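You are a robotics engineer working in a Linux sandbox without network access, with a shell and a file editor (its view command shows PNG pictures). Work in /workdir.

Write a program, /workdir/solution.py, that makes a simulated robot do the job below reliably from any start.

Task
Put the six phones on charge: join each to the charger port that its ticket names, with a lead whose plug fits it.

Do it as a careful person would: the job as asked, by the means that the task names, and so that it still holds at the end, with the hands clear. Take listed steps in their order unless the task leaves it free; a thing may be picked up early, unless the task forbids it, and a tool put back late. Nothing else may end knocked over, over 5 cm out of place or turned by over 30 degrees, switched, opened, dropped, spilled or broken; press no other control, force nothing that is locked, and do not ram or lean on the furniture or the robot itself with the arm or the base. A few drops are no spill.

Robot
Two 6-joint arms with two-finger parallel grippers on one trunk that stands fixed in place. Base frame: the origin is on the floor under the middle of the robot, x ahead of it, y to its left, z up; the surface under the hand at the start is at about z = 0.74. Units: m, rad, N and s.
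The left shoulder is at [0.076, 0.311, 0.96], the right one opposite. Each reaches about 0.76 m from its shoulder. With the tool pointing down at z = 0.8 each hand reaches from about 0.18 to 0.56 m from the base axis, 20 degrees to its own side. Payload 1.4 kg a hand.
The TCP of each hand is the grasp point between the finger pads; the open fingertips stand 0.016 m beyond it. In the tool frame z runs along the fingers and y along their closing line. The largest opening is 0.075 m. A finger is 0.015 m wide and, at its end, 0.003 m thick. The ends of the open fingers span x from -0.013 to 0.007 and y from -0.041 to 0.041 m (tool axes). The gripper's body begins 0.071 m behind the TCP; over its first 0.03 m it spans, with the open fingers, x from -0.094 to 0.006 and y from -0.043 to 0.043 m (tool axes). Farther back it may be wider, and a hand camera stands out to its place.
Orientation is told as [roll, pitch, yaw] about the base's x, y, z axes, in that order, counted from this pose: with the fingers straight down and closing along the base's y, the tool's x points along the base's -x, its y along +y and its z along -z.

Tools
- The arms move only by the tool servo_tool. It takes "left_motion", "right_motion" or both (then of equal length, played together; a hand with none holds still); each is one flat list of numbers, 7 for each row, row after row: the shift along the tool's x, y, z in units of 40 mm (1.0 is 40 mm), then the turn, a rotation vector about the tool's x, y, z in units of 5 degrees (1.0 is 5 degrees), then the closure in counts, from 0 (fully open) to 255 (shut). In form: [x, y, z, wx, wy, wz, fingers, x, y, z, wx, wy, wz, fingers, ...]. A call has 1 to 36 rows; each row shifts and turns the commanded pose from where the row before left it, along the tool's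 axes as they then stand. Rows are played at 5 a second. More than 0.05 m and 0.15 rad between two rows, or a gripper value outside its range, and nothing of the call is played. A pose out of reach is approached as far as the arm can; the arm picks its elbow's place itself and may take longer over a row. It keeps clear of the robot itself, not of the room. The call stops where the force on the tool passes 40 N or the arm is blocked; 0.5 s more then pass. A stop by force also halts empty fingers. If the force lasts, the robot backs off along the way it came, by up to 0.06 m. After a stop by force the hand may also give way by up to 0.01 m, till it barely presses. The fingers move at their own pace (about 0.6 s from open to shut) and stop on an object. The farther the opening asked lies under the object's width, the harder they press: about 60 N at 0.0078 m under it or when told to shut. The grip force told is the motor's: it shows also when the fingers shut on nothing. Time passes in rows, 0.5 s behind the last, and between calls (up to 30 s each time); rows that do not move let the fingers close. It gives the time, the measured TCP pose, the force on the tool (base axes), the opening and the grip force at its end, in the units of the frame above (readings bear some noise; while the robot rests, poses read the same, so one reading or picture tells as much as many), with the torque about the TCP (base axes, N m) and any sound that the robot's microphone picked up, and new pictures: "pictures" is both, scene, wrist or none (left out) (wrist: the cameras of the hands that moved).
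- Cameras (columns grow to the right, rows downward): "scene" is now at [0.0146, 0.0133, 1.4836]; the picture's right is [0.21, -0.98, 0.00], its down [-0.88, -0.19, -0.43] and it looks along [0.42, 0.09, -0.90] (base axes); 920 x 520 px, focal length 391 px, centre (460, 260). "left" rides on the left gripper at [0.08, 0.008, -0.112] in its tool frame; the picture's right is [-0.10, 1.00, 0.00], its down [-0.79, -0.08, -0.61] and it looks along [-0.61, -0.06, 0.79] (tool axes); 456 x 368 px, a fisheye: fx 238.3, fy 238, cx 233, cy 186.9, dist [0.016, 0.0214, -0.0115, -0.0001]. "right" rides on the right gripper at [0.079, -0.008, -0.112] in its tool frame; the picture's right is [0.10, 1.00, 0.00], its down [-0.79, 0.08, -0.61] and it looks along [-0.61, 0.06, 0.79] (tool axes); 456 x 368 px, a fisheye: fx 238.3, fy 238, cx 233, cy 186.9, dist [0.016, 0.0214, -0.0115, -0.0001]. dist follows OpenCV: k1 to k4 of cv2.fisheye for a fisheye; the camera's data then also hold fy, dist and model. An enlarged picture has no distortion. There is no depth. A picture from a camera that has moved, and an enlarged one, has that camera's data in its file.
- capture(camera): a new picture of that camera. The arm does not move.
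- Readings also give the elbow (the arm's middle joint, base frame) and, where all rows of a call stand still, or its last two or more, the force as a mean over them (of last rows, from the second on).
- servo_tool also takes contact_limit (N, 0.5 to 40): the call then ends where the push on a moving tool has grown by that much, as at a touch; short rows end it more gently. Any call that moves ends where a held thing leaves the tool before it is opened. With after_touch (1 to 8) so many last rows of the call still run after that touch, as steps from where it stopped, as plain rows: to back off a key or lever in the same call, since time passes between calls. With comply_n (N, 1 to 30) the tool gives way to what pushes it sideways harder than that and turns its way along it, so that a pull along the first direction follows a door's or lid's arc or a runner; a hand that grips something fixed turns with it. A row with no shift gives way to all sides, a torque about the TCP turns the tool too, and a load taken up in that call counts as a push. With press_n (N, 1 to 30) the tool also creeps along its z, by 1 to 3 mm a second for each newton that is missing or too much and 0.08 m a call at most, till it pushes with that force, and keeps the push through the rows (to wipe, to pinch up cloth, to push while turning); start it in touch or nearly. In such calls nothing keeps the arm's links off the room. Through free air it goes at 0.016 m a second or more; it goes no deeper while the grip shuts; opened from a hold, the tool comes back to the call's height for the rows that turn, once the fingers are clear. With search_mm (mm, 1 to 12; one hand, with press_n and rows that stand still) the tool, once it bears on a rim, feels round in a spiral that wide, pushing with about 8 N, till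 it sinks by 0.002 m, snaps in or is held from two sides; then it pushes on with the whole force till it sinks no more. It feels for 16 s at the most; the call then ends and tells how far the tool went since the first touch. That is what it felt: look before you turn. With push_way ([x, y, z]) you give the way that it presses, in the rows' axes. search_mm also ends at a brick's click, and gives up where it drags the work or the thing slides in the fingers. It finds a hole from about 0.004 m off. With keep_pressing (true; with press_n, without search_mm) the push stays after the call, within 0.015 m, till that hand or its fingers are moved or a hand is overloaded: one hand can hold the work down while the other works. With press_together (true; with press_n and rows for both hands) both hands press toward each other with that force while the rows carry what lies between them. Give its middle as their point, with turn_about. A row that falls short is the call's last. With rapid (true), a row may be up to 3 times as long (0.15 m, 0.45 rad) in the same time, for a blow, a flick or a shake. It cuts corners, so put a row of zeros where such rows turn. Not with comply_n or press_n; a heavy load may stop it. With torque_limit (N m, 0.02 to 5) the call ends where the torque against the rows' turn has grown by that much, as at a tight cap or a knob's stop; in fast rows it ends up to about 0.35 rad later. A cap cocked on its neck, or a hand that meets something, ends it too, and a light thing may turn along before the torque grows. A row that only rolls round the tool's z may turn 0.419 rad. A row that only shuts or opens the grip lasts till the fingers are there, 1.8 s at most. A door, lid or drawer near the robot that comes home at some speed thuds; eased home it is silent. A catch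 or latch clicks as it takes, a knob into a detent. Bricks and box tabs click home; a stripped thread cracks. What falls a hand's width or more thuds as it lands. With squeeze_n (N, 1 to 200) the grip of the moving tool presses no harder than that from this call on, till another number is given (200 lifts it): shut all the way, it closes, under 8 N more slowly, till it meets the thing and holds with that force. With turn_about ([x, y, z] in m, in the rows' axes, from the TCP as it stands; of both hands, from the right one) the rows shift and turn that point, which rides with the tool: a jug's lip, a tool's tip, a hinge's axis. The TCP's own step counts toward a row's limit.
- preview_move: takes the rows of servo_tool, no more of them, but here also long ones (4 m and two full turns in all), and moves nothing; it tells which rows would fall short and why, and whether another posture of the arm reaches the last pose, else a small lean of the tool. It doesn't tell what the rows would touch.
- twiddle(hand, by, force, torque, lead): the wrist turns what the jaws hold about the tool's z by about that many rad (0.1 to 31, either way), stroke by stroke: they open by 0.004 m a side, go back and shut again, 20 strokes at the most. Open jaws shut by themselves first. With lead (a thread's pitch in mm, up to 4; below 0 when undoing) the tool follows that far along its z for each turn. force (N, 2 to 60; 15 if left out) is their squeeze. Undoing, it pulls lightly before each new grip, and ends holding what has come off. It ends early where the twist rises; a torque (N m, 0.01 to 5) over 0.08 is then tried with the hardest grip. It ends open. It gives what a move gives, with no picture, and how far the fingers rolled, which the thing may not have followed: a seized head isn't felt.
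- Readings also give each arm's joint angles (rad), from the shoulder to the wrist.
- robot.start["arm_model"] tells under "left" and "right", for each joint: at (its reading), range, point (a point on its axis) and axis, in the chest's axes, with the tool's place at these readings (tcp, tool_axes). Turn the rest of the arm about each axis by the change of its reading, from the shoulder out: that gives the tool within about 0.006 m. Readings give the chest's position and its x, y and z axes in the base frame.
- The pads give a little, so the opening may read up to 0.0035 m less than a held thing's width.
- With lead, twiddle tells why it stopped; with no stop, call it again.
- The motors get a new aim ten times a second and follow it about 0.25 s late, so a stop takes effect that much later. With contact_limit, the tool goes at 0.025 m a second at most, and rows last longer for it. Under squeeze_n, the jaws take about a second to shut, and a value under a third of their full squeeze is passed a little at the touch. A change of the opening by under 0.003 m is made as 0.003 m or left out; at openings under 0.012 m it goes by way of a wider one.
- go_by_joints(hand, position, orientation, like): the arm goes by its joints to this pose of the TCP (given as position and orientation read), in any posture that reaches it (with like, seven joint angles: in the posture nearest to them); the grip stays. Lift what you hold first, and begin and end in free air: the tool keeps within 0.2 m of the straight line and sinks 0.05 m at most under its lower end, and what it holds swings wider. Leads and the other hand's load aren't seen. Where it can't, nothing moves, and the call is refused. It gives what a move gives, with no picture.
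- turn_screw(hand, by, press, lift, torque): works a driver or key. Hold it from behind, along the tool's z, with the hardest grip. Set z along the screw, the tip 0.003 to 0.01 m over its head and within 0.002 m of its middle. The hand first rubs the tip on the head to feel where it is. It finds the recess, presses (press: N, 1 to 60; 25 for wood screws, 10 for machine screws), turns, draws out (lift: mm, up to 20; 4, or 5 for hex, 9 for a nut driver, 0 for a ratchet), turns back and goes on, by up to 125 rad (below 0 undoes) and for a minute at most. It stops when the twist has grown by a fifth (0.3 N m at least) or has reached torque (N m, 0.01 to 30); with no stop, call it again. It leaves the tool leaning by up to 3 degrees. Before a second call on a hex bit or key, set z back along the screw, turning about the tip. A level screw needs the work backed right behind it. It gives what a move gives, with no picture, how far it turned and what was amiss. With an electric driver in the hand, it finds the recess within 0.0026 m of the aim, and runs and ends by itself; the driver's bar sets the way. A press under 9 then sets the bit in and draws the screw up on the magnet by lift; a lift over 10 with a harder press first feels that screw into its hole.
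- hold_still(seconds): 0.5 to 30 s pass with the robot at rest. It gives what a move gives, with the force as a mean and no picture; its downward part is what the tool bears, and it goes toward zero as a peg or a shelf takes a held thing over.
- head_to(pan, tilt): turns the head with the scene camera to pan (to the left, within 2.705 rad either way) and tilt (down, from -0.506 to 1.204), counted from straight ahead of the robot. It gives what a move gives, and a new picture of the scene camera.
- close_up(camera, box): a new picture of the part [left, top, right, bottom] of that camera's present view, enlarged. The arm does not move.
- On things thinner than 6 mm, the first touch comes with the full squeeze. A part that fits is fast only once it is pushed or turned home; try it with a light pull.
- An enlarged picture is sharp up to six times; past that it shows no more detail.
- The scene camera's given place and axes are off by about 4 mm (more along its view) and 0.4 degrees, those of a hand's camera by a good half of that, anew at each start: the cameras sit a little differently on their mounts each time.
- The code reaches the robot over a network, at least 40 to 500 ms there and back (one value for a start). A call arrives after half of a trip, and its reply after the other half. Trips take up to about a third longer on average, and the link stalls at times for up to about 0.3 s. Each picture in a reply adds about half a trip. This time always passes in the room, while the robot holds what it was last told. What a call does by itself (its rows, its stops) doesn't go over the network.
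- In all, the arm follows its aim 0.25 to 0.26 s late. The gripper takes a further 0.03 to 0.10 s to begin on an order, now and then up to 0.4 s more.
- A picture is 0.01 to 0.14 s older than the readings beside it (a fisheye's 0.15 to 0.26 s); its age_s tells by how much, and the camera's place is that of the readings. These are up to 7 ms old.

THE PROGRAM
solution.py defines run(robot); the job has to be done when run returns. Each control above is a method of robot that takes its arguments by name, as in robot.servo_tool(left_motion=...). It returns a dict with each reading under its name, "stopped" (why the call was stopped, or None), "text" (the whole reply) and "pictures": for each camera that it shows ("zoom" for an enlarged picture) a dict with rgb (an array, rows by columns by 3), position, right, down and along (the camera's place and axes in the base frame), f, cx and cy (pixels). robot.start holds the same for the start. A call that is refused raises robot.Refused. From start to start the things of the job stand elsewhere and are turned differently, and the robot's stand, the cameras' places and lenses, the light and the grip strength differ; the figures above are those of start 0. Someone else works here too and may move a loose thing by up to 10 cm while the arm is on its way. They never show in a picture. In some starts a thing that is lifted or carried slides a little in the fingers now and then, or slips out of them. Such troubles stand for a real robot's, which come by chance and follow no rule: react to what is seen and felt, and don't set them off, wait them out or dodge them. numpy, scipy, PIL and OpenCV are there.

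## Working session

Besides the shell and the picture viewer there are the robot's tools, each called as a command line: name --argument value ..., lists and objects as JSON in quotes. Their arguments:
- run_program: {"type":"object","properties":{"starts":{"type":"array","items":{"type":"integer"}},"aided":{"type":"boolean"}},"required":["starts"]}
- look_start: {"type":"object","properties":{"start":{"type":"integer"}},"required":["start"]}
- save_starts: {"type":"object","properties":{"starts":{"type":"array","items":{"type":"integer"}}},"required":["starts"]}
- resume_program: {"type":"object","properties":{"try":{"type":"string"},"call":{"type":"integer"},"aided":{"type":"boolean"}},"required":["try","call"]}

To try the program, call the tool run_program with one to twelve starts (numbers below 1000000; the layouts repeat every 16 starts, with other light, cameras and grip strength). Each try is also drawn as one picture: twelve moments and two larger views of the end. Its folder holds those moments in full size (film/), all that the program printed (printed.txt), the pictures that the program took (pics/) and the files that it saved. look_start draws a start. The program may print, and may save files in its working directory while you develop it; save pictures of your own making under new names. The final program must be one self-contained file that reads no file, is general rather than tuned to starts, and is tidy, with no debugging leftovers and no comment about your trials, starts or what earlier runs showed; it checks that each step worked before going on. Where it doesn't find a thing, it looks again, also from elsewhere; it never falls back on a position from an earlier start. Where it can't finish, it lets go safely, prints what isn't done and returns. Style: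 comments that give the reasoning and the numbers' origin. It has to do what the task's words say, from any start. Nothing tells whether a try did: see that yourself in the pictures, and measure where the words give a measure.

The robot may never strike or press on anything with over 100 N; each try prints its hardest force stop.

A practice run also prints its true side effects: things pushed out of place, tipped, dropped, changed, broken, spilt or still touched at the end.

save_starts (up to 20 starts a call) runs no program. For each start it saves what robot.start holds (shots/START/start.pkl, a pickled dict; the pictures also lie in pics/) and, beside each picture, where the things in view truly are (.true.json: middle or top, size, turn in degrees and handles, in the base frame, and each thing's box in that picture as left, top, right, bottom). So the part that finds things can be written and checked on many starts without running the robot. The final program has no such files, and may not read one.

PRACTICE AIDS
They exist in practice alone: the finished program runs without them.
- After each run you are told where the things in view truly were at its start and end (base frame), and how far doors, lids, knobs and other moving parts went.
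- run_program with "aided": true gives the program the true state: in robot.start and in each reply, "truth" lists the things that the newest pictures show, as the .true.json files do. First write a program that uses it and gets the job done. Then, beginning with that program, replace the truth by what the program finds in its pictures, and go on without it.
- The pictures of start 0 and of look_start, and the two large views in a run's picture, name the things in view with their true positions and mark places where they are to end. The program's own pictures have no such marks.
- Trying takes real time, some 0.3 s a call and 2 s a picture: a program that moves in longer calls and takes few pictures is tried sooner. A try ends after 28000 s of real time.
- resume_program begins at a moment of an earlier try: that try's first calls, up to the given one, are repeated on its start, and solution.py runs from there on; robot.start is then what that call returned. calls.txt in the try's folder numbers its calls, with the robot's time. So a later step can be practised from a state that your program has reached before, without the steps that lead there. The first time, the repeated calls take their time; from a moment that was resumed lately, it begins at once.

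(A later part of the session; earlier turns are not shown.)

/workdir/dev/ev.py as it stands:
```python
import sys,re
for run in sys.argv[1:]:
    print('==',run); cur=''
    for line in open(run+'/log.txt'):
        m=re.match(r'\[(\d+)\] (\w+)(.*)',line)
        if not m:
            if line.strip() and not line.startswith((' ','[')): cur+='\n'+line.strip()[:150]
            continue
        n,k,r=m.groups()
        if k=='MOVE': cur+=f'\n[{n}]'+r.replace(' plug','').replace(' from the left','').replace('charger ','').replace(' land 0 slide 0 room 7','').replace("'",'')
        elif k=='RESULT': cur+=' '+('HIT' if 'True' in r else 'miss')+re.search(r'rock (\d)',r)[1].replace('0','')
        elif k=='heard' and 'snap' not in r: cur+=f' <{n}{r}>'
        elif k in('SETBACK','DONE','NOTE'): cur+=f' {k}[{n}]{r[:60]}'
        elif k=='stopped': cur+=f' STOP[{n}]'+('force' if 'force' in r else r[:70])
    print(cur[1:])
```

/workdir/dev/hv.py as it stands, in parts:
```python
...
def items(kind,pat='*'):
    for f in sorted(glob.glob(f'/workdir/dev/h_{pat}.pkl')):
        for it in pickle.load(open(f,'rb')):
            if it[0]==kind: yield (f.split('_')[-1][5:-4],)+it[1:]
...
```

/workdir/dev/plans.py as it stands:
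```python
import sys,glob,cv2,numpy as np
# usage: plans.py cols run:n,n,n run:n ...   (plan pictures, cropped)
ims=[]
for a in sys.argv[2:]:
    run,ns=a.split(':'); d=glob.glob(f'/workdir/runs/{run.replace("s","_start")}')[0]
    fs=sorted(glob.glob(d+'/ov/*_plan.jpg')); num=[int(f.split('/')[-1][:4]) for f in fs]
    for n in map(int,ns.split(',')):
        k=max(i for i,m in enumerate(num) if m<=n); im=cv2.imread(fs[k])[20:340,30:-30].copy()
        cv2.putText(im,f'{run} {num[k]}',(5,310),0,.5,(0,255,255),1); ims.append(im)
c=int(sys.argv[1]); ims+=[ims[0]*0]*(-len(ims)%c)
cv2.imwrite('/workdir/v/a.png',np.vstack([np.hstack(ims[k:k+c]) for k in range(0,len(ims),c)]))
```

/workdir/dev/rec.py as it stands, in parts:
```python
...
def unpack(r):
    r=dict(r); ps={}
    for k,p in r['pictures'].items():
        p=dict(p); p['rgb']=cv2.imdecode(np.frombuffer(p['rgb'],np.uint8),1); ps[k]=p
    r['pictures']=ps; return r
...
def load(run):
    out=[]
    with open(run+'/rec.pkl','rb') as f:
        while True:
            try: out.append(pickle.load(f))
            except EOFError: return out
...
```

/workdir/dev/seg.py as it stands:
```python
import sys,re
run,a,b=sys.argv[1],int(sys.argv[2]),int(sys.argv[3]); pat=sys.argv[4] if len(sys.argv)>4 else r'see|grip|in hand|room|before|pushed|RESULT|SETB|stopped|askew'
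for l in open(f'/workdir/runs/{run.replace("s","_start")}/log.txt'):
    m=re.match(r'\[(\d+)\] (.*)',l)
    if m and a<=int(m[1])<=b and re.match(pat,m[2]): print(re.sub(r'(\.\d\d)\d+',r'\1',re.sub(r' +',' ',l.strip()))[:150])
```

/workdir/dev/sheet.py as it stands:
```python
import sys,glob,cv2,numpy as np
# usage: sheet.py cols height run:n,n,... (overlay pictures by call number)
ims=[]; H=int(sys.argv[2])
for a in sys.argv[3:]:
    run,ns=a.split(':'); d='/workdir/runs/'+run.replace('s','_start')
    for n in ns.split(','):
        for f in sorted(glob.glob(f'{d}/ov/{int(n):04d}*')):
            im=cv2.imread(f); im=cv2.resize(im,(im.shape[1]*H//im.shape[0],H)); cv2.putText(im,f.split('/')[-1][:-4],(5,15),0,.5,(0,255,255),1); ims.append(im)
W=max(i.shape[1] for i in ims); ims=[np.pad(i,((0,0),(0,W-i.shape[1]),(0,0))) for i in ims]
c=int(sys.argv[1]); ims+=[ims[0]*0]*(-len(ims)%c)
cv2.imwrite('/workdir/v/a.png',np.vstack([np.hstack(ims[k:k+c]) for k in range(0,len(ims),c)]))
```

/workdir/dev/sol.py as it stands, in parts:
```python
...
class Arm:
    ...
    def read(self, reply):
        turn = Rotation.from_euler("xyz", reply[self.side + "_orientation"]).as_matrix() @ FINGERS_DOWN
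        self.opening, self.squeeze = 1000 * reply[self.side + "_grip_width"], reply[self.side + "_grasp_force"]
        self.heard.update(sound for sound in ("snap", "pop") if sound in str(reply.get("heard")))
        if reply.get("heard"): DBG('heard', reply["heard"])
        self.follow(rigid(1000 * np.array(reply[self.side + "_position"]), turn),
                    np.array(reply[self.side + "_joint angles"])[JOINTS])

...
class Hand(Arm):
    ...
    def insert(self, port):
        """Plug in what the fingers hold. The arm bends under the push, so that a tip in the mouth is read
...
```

```bash
cd /workdir; export OMP_NUM_THREADS=1 OPENBLAS_NUM_THREADS=1; (nohup python3 dev/dump.py old43 runs/043_start{87,92,75,79} > /tmp/d1.txt 2>&1 &) ; (nohup python3 dev/dump.py old43 runs/043_start{84,83,77,89} > /tmp/d2.txt 2>&1 &); python3 dev/ev.py runs/043_start84 | sed -n '11,22p' | cut -c1-330; python3 dev/ev.py runs/043_start87 | head -12 | cut -c1-260
```

```text
[429] black pin [-140.  141.] 100 phone 2 [l, r] q1.05 land -9 slide 22 room 7  HOLD0/-28 SETBACK[438] the black pin plug is not where it was seen NOTE[454] again left (array([-140.,  141.]), 101, 0.88) (array([-45., NOTE[463] again right (array([-140.,  141.]), 101, 0.88) (array([-45.
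[463] black pin [-45. 220.] 179 phone 2 [l] q0.96 REVERSED  SETBACK[467] the black pin plug is not where it was seen
[474] white wide [-94. -67.] 1 port 1 [l, r] q1.36 land -18 slide 31 room 7   HIT
[511] brown wide [ -30. -189.] -9 port 3 [r] q1.49   HIT
[548] white small [ -93. -108.] -10 phone 4 [l, r] q1.47   HIT
[589] yellow wide [ -92. -304.] 5 port 5 [r] q1.48   HIT
[630] brown pin [ -34. -229.] -24 phone 6 [r] q1.48   HIT
[664] yellow small [ -83. -340.] -40 phone 5 [r] q1.50 land -33 slide 0 room 7   HIT NOTE[714] again left (array([-140.,  141.]), 101, 0.92) (array([-77.,
[714] black pin [-77. 281.] 10 phone 2 [l] q1.02 land 0 slide 14 room 3   SETBACK[718] the black pin plug is not where it was seen NOTE[734] again left (array([-140.,  141.]), 100, 0.89) (array([-78., NOTE[743] again right (array([-140.,  141.]), 100, 0.89) (array([-78.
[743] black pin [-78. 280.] 10 phone 2 [l] q0.96 land 0 slide 13 room 3   NOTE[743] tow left [-116.  287.] [-43.  14.] 18 NOTE[750] tow grip 1.5 0.5 SETBACK[751] the fingers did not close on one cord NOTE[767] again left (array([-139.,  135.]), 97, 0.83) (array([-63., 
[767] black pin [-63. 279.] -16 phone 2 [l] q1.03 land 12 slide 0 room 7   SETBACK[773] the black pin plug is not where it was seen NOTE[789] again left (array([-139.,  136.]), 97, 0.77) (array([-63.,  NOTE[798] again right (array([-139.,  136.]), 97, 0.77) (array([-63.,
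[798] black pin [-84. 281.] 150 phone 2 [l] q1.12 land -24 slide 48 room 7 REVERSED  SETBACK[810] the fingers closed on something else than the black pin plu NOTE[827] again left (array([-141.,  139.]), 98, 0.78) (array([-38., 
== runs/043_start87
[47] black pin [-110.  273.] 27 phone 2 [l] q1.47   HIT
[81] teal wide [-58. 165.] 23 port 2 [l] q1.50   HIT
[117] teal small [-39. 128.] 23 phone 1 [l] q1.50   HIT
[157] yellow wide [ -87. -225.] -22 port 5 [r] q1.50   HIT
[192] yellow small [-100. -268.] -28 phone 5 [r] q1.50   HIT
[231] brown pin [ -65. -137.] -37 phone 6 [l, r] q1.29 land 18 slide 0 room 7   SETBACK[243] the fingers closed on something else than the brown pin plu
[251] brown pin [ -60. -133.] -29 phone 6 [l, r] q1.26 land 15 slide 0 room 7   NOTE[251] tow right [-121. -104.] [-43. -68.] 0 STOP[258]: stopped in row 2 (right hand): the held thing left the tool; the com NOTE[258] tow grip 3.1 11.1 SETBACK[259] the fingers
[266] brown pin [ -57. -129.] -26 phone 6 [r] q1.34 land 18 slide 0 room 7   HIT
[302] white small [-121.   12.] -77 phone 4 [l, r] q1.45 land 21 slide 0 room 0  HOLD0/28 NOTE[302] tow left [-139.   86.] [-75.  29.] 11 NOTE[309] tow grip 3.1 8.0
[318] white small [-185.   31.] -80 phone 4 [l, r] q1.41 land 21 slide 0 room -0  HOLD0/28 NOTE[318] tow left [-195.  110.] [-76.  24.] 6 NOTE[325] tow grip 3.5 8.5
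[334] white small [-267.   47.] -98 phone 4 [l] q1.35 land 21 slide 0 room 3   NOTE[334] tow left [-259.  102.] [-80.  -2.] 12 STOP[341]: stopped in row 2 (left hand): the held thing left the tool; the comm NOTE[341] tow grip 3.1 7.7
```

```bash
cd /workdir && python3 dev/ev.py runs/043_start87 | sed -n '13,18p' | cut -c1-200; python3 dev/plans.py 2 043s87:47,231,302,318,334,350 043s84:429,714
```

```text
[350] white small [-337.   80.] 93 phone 4 [r] q0.65 land 9 slide 4 room 7   SETBACK[352] the arm was held back
[359] white wide [-331.   52.] -86 port 1 [l] q1.24 land -39 slide 60 room 7   SETBACK[361] the arm was held back
[368] white wide [-331.   51.] -86 port 1 [l] q1.16 land -39 slide 60 room 7   NOTE[368] tow left [-328.  105.] [-79.  14.] 13 NOTE[375] tow grip 2.0 0.0 SETBACK[376] the fingers did not close on one 
[383] white wide [-331.   51.] -87 port 1 [l] q1.18 land -39 slide 60 room 7   SETBACK[385] the arm was held back NOTE[401] again left (array([-331.,   51.]), -86, 0.95) (array([-332.
[401] white wide [-332.   49.] -87 port 1 [l] q1.11 land 21 slide 0 room 7   NOTE[401] tow left [-322.  117.] [-76.  24.] 7 NOTE[408] tow grip 2.7 6.6 SETBACK[410] the arm was held back
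[417] brown wide [ -24. -103.] 86 port 3 [r] q1.49 land 0 slide 16 room -19  HOLD5/-12 NOTE[417] tow right [ -32. -164.] [-59. -54.] 10 STOP[424]: stopped in row 1 (right hand): the held thing left th
```

View /workdir/v/a.png

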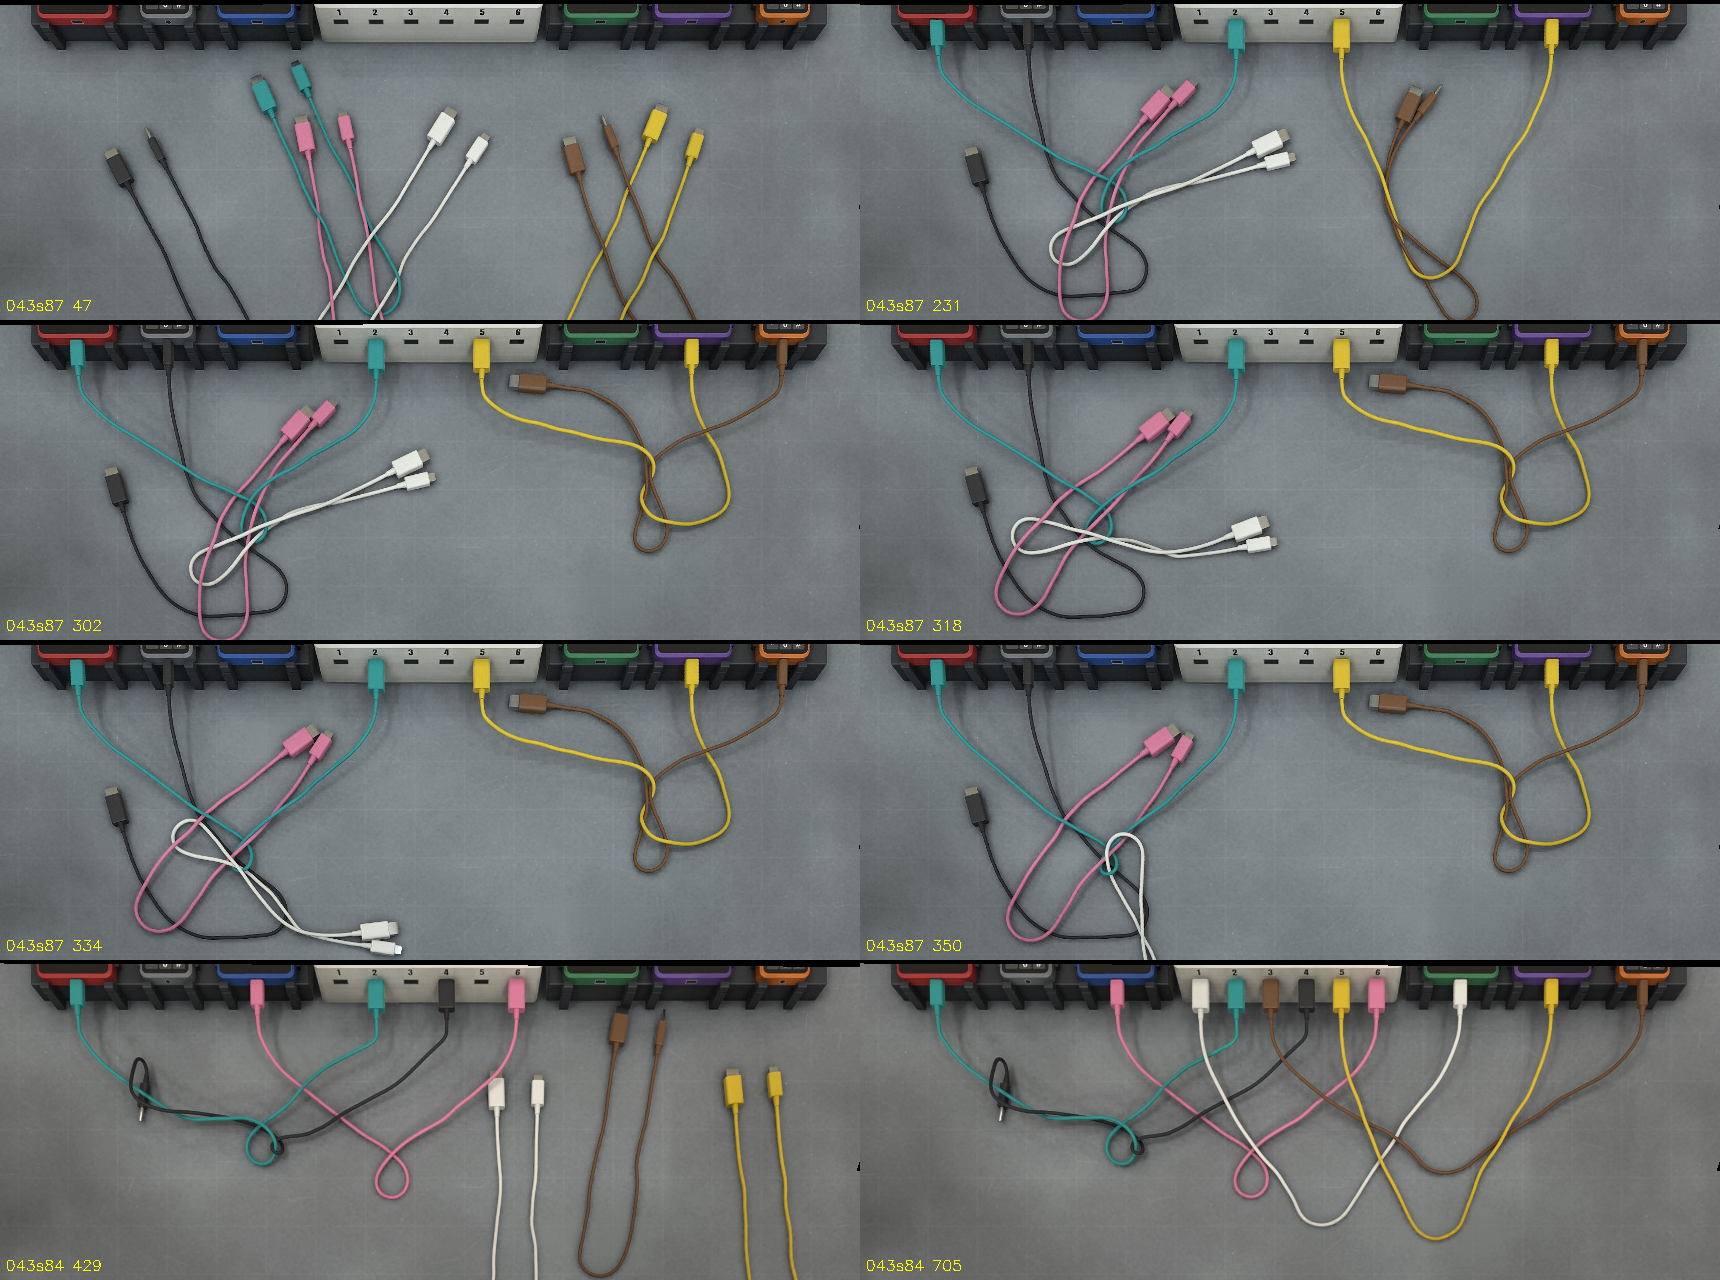

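```bash
cd /workdir && python3 dev/ev.py runs/043_start84 | sed -n '2,10p' | cut -c1-200; cat > /tmp/t12.py <<'E'
import sys; sys.path.insert(0,'/workdir/dev')
import rec,cv2,numpy as np
L=rec.load('runs/043_start84')
for n in list(range(426,430))+list(range(446,456)): print(n,L[n][0],L[n][1].get('camera'),L[n][1].get('box'),end='; ')
im=lambda n: rec.unpack(L[n][2])['pictures']['zoom']['rgb'][...,::-1]
a=im(426); print(a.shape,im(451).shape)
ims=[cv2.resize(im(n)[::-1,::-1],(440,440)) for n in (450,453)]
cv2.imwrite('v/c.png',np.hstack([cv2.resize(a[100:400,100:500],(587,440))]+ims))
E
python3 /tmp/t12.py; python3 dev/plans.py 2 043s84:47,200,300,350,390,429; python3 -c "
import cv2,numpy as np
a=cv2.imread('v/a.png'); c=cv2.imread('v/c.png'); cv2.imwrite('v/a.png',np.vstack([a,np.pad(c,((0,0),(0,a.shape[1]-c.shape[1]),(0,0)))]))"
```

```text
[47] pink wide [-111.   46.] 4 port 6 [l, r] q1.49   HIT
[82] teal small [-43. 153.] 24 phone 1 [l] q1.50   HIT
[121] teal wide [-48. 195.] -36 port 2 [l] q1.49   HIT
[159] pink small [-72.   4.] 44 phone 3 [l, r] q1.50   HIT
[199] black wide [-66. 272.] -3 port 4 [l] q1.45   HIT
[239] black pin [-19. 226.] 62 phone 2 [l] q1.31  HOLD5/-12 miss STOP[288]: stopped in row 7 (left hand): the arm was blocked; the commanded pos miss STOP[308]: stopped in row 7 (left hand): the arm w
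[344] black pin [-118.  149.] 107 phone 2 [l] q1.07 land -6 slide 23 room 6  HOLD0/-28 SETBACK[356] the fingers closed on something else than the black pin plu NOTE[373] again left (array([-83., 290.]
[382] black pin [-131.  152.] 110 phone 2 [l] q0.92 land 18 slide 0 room 4 REVERSED  NOTE[382] tow left [-117.  123.] [-17. -42.] -6 NOTE[389] tow grip 3.0 7.1 NOTE[407] again left (array([-140.,  141
[416] black pin [ -45. -223.] 151 phone 2 [r] q0.98 land -39 slide 40 room 4 REVERSED  SETBACK[422] the black pin plug is not where it was seen
426 close_up scene [257, 260, 453, 371]; 427 close_up scene [441, 260, 637, 371]; 428 close_up scene [234, 334, 461, 462]; 429 close_up scene [431, 333, 657, 461]; 446 servo_tool None None; 447 close_up left [109, 68, 375, 334]; 448 close_up left [30, 81, 184, 235]; 449 close_up left [122, 56, 300, 234]; 450 close_up left [242, 52, 411, 221]; 451 close_up left [0, 1, 164, 165]; 452 close_up left [100, 0, 295, 195]; 453 close_up left [241, 0, 424, 183]; 454 go_by_joints None None; 455 servo_tool None None; (520, 920, 3) (456, 456, 3)
```

View /workdir/v/a.png

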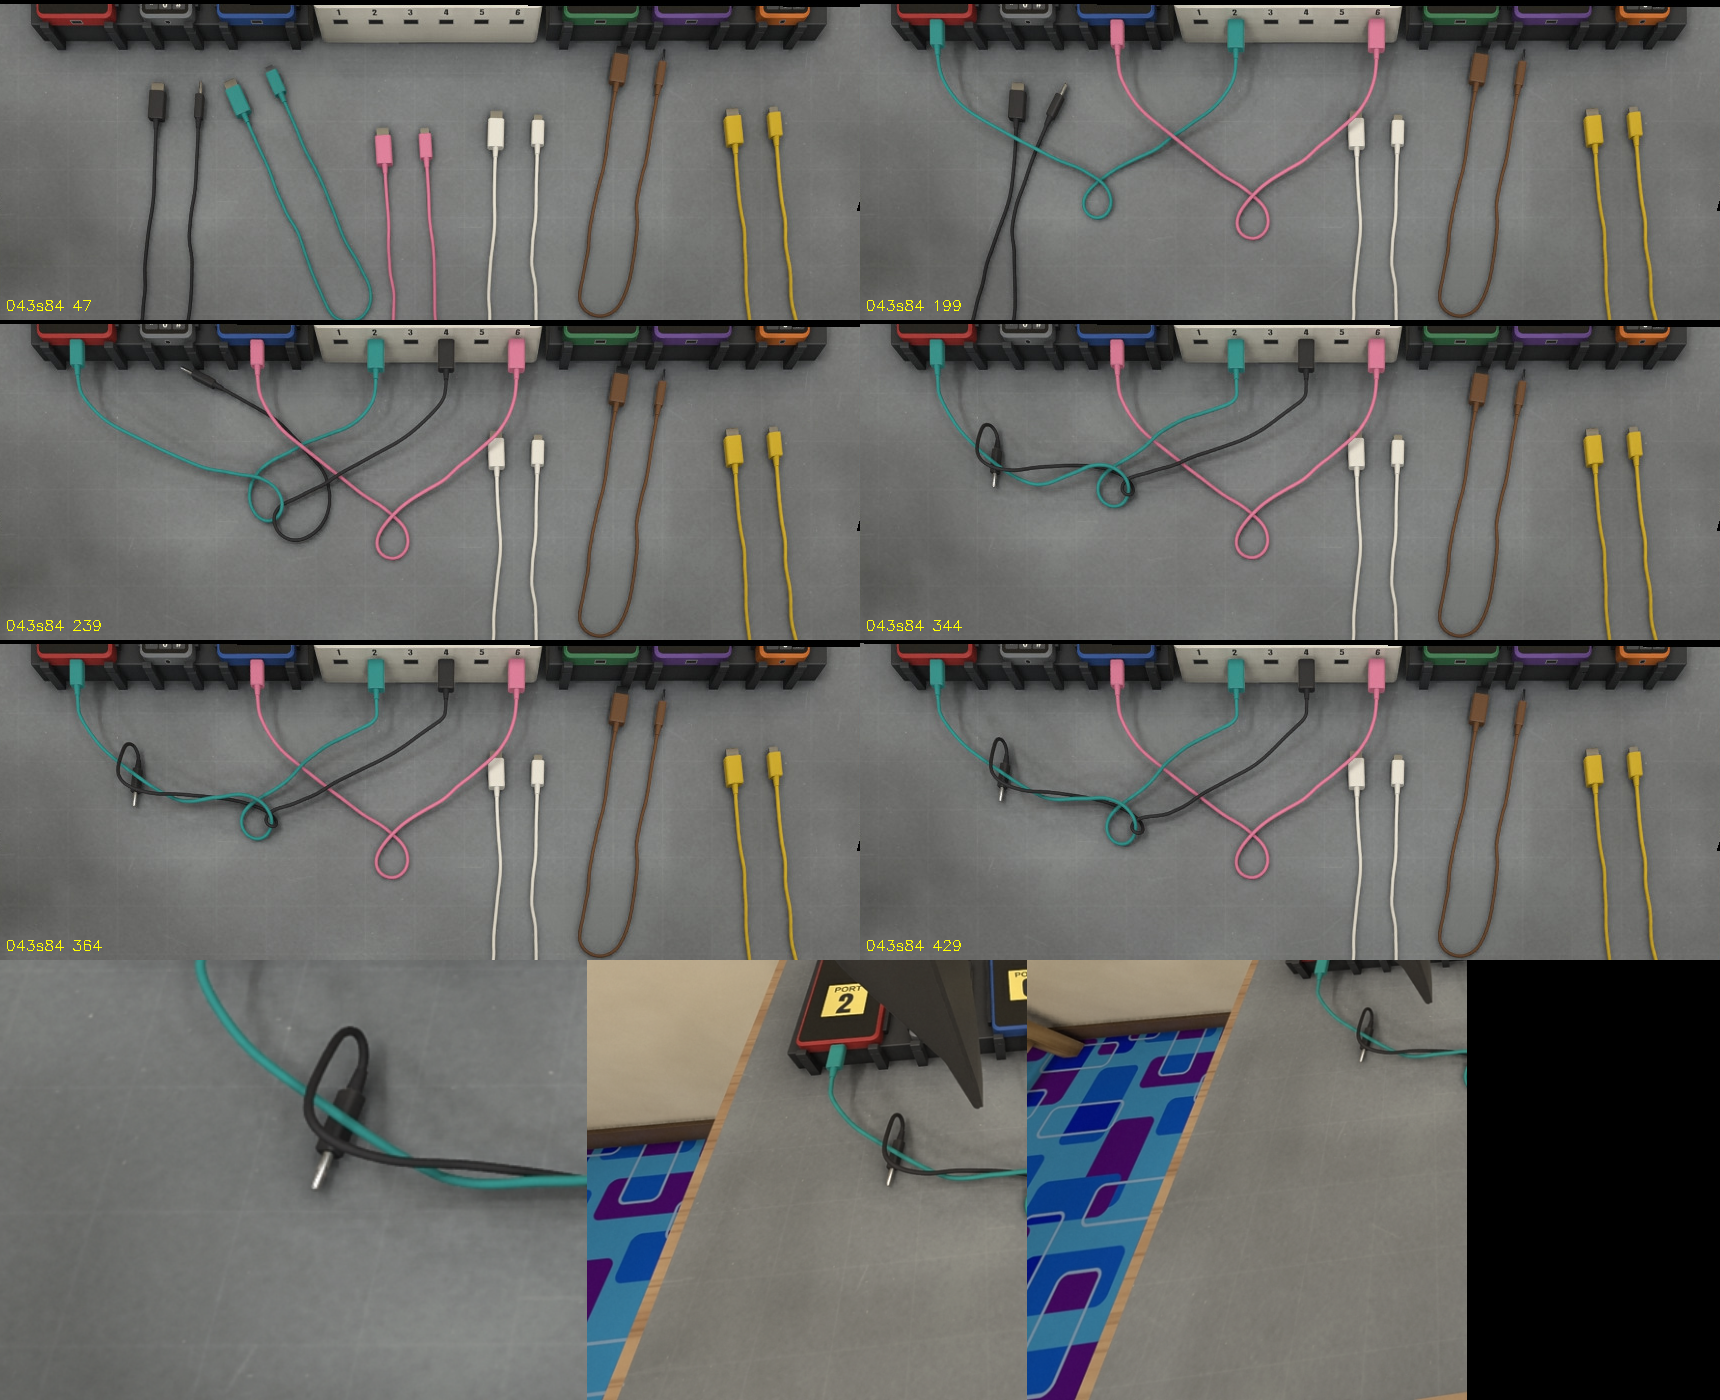

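```bash
cd /workdir && python3 dev/seg.py 043s84 239 344 'see|grip|in hand|room|before|pushed|RESULT|SETB|NOTE|stopped' | cut -c1-130; ls runs/043_start84/ov | awk '$0>="0239" && $0<="0344"' | cut -c2-4,6-9 | tr '\n' ' '
```

```text
[243] see black pin plug share 0.79 [-2.51 0.19 -0.15 0.93 -0.11 -0.05] first 0.79
[245] see black pin plug share 0.52 [-0.69 -0.5 -1.11 0.27 0.66 -0.06] first 0.52
[249] grip 6.8
[250] in hand share 0.48 [ 0.9 0.05 3.09 0.29 -9.37 -0.57] first 0.40
[252] in hand share 0.49 [-2.62 0.06 -7.56 0.01 25.26 -0.24] first 0.33
[256] in hand share 0.79 [ 1.13 1.16 -2.52 14.75 5.87 1.61] first 0.63
[256] room 19.37 tilt 37.50 roll 0.39
[260] before [-7.32 1.34 -4.57]
[273] pushed 21.0 0 [ 0.04 -0.68 -8.88]
[273] RESULT black pin plug rock 0 [ 0.04 -0.68 -8.88] False
[277] in hand share 0.70 [-0.39 0.75 -4.41 13.12 11.74 -0.5 ] first 0.66
[277] room 18.06 tilt 43.61 roll 0.26
[281] before [-7.11 2.73 -4.24]
[288] stopped: stopped in row 7 (left hand): the arm was blocked; the commanded pose is now the measured one
[289] pushed 21.0 0 [-1.29 1.85 -7.42]
[289] RESULT black pin plug rock 0 [-1.29 1.85 -7.42] False
[293] in hand share 0.72 [-0.35 0.76 -4.43 12.56 11.78 -0.44] first 0.67
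[293] room 18.07 tilt 43.63 roll 0.27
[297] before [-6.74 0.98 -3.97]
[308] stopped: stopped in row 7 (left hand): the arm was blocked; the commanded pose is now the measured one
[309] pushed 21.0 0 [ -0.98 0.05 -10.26]
[309] RESULT black pin plug rock 0 [ -0.98 0.05 -10.26] False
[313] in hand share 0.59 [-2.75 1.34 -3.47 23.56 5.94 1.72] first 0.38
[313] room 15.38 tilt 37.30 roll 0.41
[317] before [-7.07 2.28 -3.61]
[328] pushed 21.0 0 [57.08 -1.54 38.48]
[329] pushed 22.0 3 [45.68 2.31 28.91]
[330] pushed 23.0 5 [47.32 -4.61 28.62]
[331] pushed 24.0 7 [24.11 5.3 13.76]
[331] RESULT black pin plug rock 7 [24.11 5.3 13.76] False
[332] pushed -3 3 [-11.79 -6.43 -1.26]
[333] SETBACK the black pin plug does not go into phone 2 from the left
239_pla 242_loc 243_see 245_see 250_hel 252_hel 256_hel 258_loc 260_loc 277_hel 279_loc 281_loc 293_hel 295_loc 297_loc 313_hel 315_loc 317_loc 
```

```bash
cd /workdir && python3 dev/sheet.py 4 400 043s84:245,250,252,256,260,277,313,317; python3 dev/seg.py 043s84 260 328 'scrub' | cut -c1-80 | sed -n '1,12p;32,44p'
```

```text
[262] scrub 2.5 -2.6 [-1.32 2.39 -2.04] [3.5 0.8 0. ]
[263] scrub -2.5 -2.0 [-1.52 -1.54 -2.23] [ 4.3 -0.8 -0.08]
[264] scrub 2.5 -1.4 [-0.67 2.7 -0.87] [ 5.1 0.82 -0.05]
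[265] scrub -2.5 -0.8 [-1.04 -1.94 -1.21] [ 5.1 -0.94 -0.13]
[266] scrub 2.5 -0.2 [-0.34 2.61 -0.52] [ 5.9 0.79 -0.07]
[267] scrub -2.5 0.4 [-0.51 -2.49 -0.05] [ 5.9 -1.03 -0.02]
[268] scrub 2.5 1.0 [-0.38 2.45 0.22] [5.9 0.77 0.05]
[269] scrub -2.5 1.6 [-0.58 -2.08 0.31] [ 5.9 -1.03 0.17]
[270] scrub 2.5 2.2 [-0.39 2.6 0.31] [5.9 0.78 0.36]
[271] scrub -2.5 2.8 [-0.47 -2.31 2.51] [ 5.9 -1.09 0.64]
[272] scrub 2.5 3.4 [0.14 2.75 2.68] [5.9 0.76 0.69]
[283] scrub 2.9 -2.6 [-2.09 4.03 -3.03] [3.5 0.8 0. ]
[325] scrub 3.7 1.0 [-0.28 2.94 0.69] [6.7 0.85 0.19]
[326] scrub -3.7 1.6 [-0.15 -2.76 2.39] [ 6.7 -1.87 0.23]
[327] scrub 3.7 2.2 [31.21 5.27 34.97] [6.7 0.97 0.11]
```

View /workdir/v/a.png

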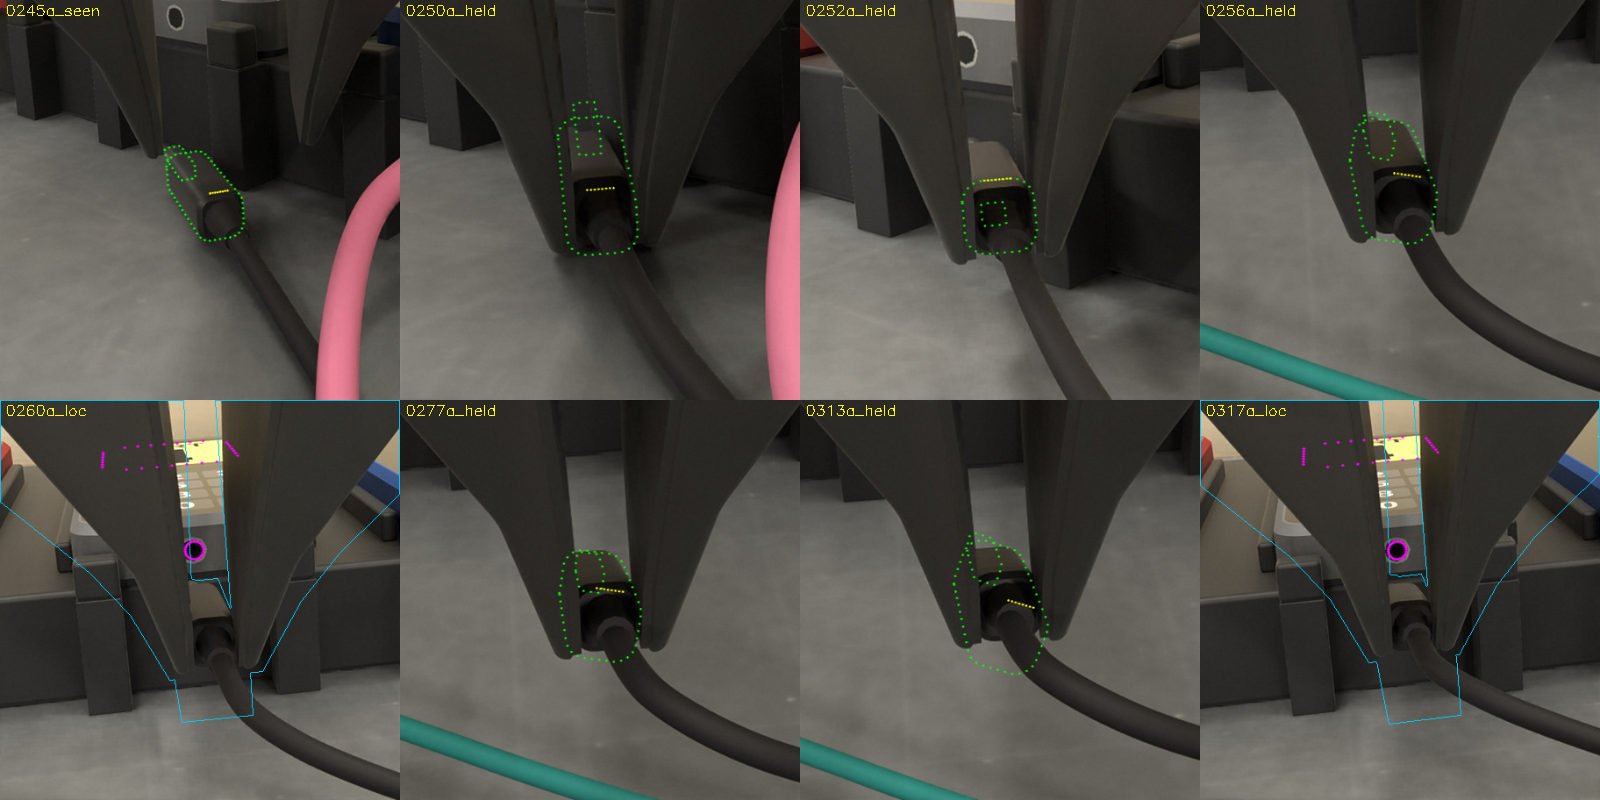

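```bash
cd /workdir && cat > /tmp/t13.py <<'E'
import re,glob,collections
C=collections.Counter()
for f in sorted(glob.glob('runs/03[4-9]_*/log.txt')+glob.glob('runs/04*/log.txt')):
    for blk in re.split(r'(?=\[\d+\] MOVE)',open(f).read())[1:]:
        head=blk.split('\n')[0]; res=re.findall(r'RESULT .* (True|False)',blk)
        if not res or 'reseat' in head: continue
        hold=re.search(r'HOLD(\d)',head); hold=int(hold[1]) if hold else 0; kind=head.split()[3]
        r=''.join(x[0] for x in res); C[kind,hold,r]+=1
        if r!='T' or hold:
            hs=re.findall(r'in hand share (\S+) \[(.*)\].*\n.*room (\S+) tilt (\S+)',blk)
            print(f[5:16],head.split()[0],*head.split()[2:4],hold,r,' | '.join('q%s dz%.1f p%.0f t%.0f'%(q,float(v.split()[2]),float(v.split()[4]),float(t)) for q,v,_,t in hs))
print(sorted(C.items()))
E
python3 /tmp/t13.py
```

```text
035_start33 [156] pink small 4 T q0.72 dz-0.2 p-0 t37
035_start35 [190] teal small 0 FT q0.70 dz0.1 p-1 t31 | q0.94 dz-0.1 p-1 t31
035_start37 [727] teal small 0 FFFF q0.97 dz-0.3 p-1 t36 | q0.86 dz-0.4 p-0 t37 | q0.79 dz-0.3 p-0 t37 | q0.89 dz-0.8 p1 t37
035_start39 [81] white small 0 FT q0.90 dz-0.5 p-0 t30 | q0.93 dz-0.3 p-1 t30
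035_start39 [618] pink wide 0 FT q0.61 dz0.7 p0 t31 | q0.66 dz0.2 p0 t30
035_start39 [758] brown pin 0 FFFF q0.61 dz1.8 p-8 t27 | q0.61 dz1.1 p-10 t25 | q0.57 dz1.1 p-10 t25 | q0.55 dz1.1 p-10 t25
035_start42 [255] white wide 0 FT q0.77 dz1.5 p-3 t27 | q0.85 dz1.3 p-3 t27
035_start42 [440] teal small 0 FT q0.95 dz-0.5 p-2 t30 | q0.95 dz-0.6 p-2 t30
035_start44 [47] pink wide 0 FT q0.95 dz0.3 p0 t30 | q0.95 dz0.5 p-0 t30
035_start44 [413] white small 2 T q0.82 dz-0.3 p2 t38
035_start47 [310] teal small 0 FT q0.82 dz1.9 p-8 t29 | q0.86 dz1.9 p-8 t29
036_start53 [200] white small 0 FFT q0.93 dz-0.5 p-0 t30 | q0.94 dz-0.4 p-1 t30 | q0.96 dz-0.3 p-1 t29
036_start55 [275] pink small 2 T q0.91 dz-0.3 p-0 t38
036_start55 [520] brown wide 5 T q0.74 dz-0.6 p-1 t38
036_start57 [214] brown wide 0 FT q0.89 dz-0.0 p-1 t33 | q0.92 dz0.1 p-1 t33
036_start61 [277] white wide 0 FT q0.89 dz0.4 p-1 t28 | q0.88 dz0.4 p-1 t28
037_start55 [94] white wide 5 T q0.67 dz-0.0 p-0 t41
042_start67 [118] white small 0 FT q0.97 dz-0.9 p-1 t30 | q0.88 dz-0.1 p-3 t28
042_start70 [356] teal small 5 T q0.66 dz-0.3 p-3 t38
042_start72 [271] yellow small 2 T q0.90 dz-0.1 p-0 t35
042_start76 [384] brown pin 0 FT q0.68 dz0.2 p-4 t23 | q0.66 dz-0.5 p-0 t28
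043_start74 [164] white wide 4 T q0.68 dz-0.1 p-3 t39
043_start75 [82] white small 0 FFT q0.85 dz-0.7 p-0 t30 | q0.84 dz-0.7 p-0 t30 | q0.81 dz-0.6 p-0 t30
043_start75 [495] yellow small 2 T q0.89 dz-0.4 p3 t36
043_start79 [47] white small 0 FT q0.90 dz-0.6 p-0 t30 | q0.85 dz-0.2 p-1 t29
043_start79 [184] white wide 2 T q0.92 dz-0.6 p0 t35
043_start84 [239] black pin 5 FFFF q0.79 dz-2.5 p6 t38 | q0.70 dz-4.4 p12 t44 | q0.72 dz-4.4 p12 t44 | q0.59 dz-3.5 p6 t37
043_start92 [556] yellow small 2 T q0.81 dz-0.0 p-0 t35
[(('pin', 0, 'FFFF'), 1), (('pin', 0, 'FT'), 1), (('pin', 0, 'T'), 92), (('pin', 5, 'FFFF'), 1), (('small', 0, 'FFFF'), 1), (('small', 0, 'FFT'), 2), (('small', 0, 'FT'), 6), (('small', 0, 'T'), 172), (('small', 2, 'T'), 5), (('small', 4, 'T'), 1), (('small', 5, 'T'), 1), (('wide', 0, 'FT'), 5), (('wide', 0, 'T'), 271), (('wide', 2, 'T'), 1), (('wide', 4, 'T'), 1), (('wide', 5, 'T'), 2)]
```

```bash
cd /workdir; wc -l src/*.py; ls dev | head -80; ls runs | tr '\n' ' '
```

```text
   185 src/a_geom.py
   143 src/b_station.py
   125 src/c_scene.py
   170 src/d_plugs.py
   303 src/e_arm.py
   186 src/f_table.py
   411 src/g_hand.py
   359 src/h_job.py
  1882 total
__pycache__
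att.py
ba.pkl
ba.py
ba0.py
ba2.py
ba3.pkl
ba3.py
build.py
calls.py
cmd_left.pkl
cmd_left_a.pkl
cmd_left_b.pkl
cmd_right.pkl
cmd_right_a.pkl
cmd_right_b.pkl
dbg.py
dump.py
ed.py
ev.py
ev2.py
exp.py
final.py
final_034.py
final_out.py
first.pkl
first.py
foreign.py
geo.py
h_025_start0.pkl
h_025_start1.pkl
h_025_start2.pkl
h_025_start3.pkl
half.py
held_035_start33.pkl
held_035_start35.pkl
held_035_start37.pkl
held_035_start39.pkl
held_035_start41.pkl
held_035_start42.pkl
held_035_start43.pkl
held_035_start44.pkl
held_035_start45.pkl
held_035_start46.pkl
held_035_start47.pkl
held_035_start56.pkl
helds.py
hv.py
hyb.py
kfit.py
kfit2.py
mont.py
o26.pkl
old.py
old36.py
old42.py
old43.py
order.py
plans.py
plot.py
rec.py
replay.py
resume.py
resume.txt
seg.py
sheet.py
sol.py
sol025.py
sol032.py
sol033b.py
src025
src032
st.py
states
t1.py
t10.py
t11.py
t12.py
t13.py
t14.py
030_start11 031_start11 032_start13 032_start14 032_start15 032_start28 033_start14 033_start15 033_start19 033_start25 034_start32 034_start34 034_start36 034_start38 035_start33 035_start35 035_start37 035_start39 035_start41 035_start42 035_start43 035_start44 035_start45 035_start46 035_start47 035_start56 036_start49 036_start51 036_start53 036_start55 036_start57 036_start58 036_start59 036_start60 036_start61 036_start62 037_start55 038_start62 039_start37 040_start62 041_start55 042_start64 042_start65 042_start66 042_start67 042_start68 042_start69 042_start70 042_start71 042_start72 042_start73 042_start76 042_start78 043_start74 043_start75 043_start77 043_start79 043_start81 043_start83 043_start84 043_start85 043_start87 043_start89 043_start92 043_start94 
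```

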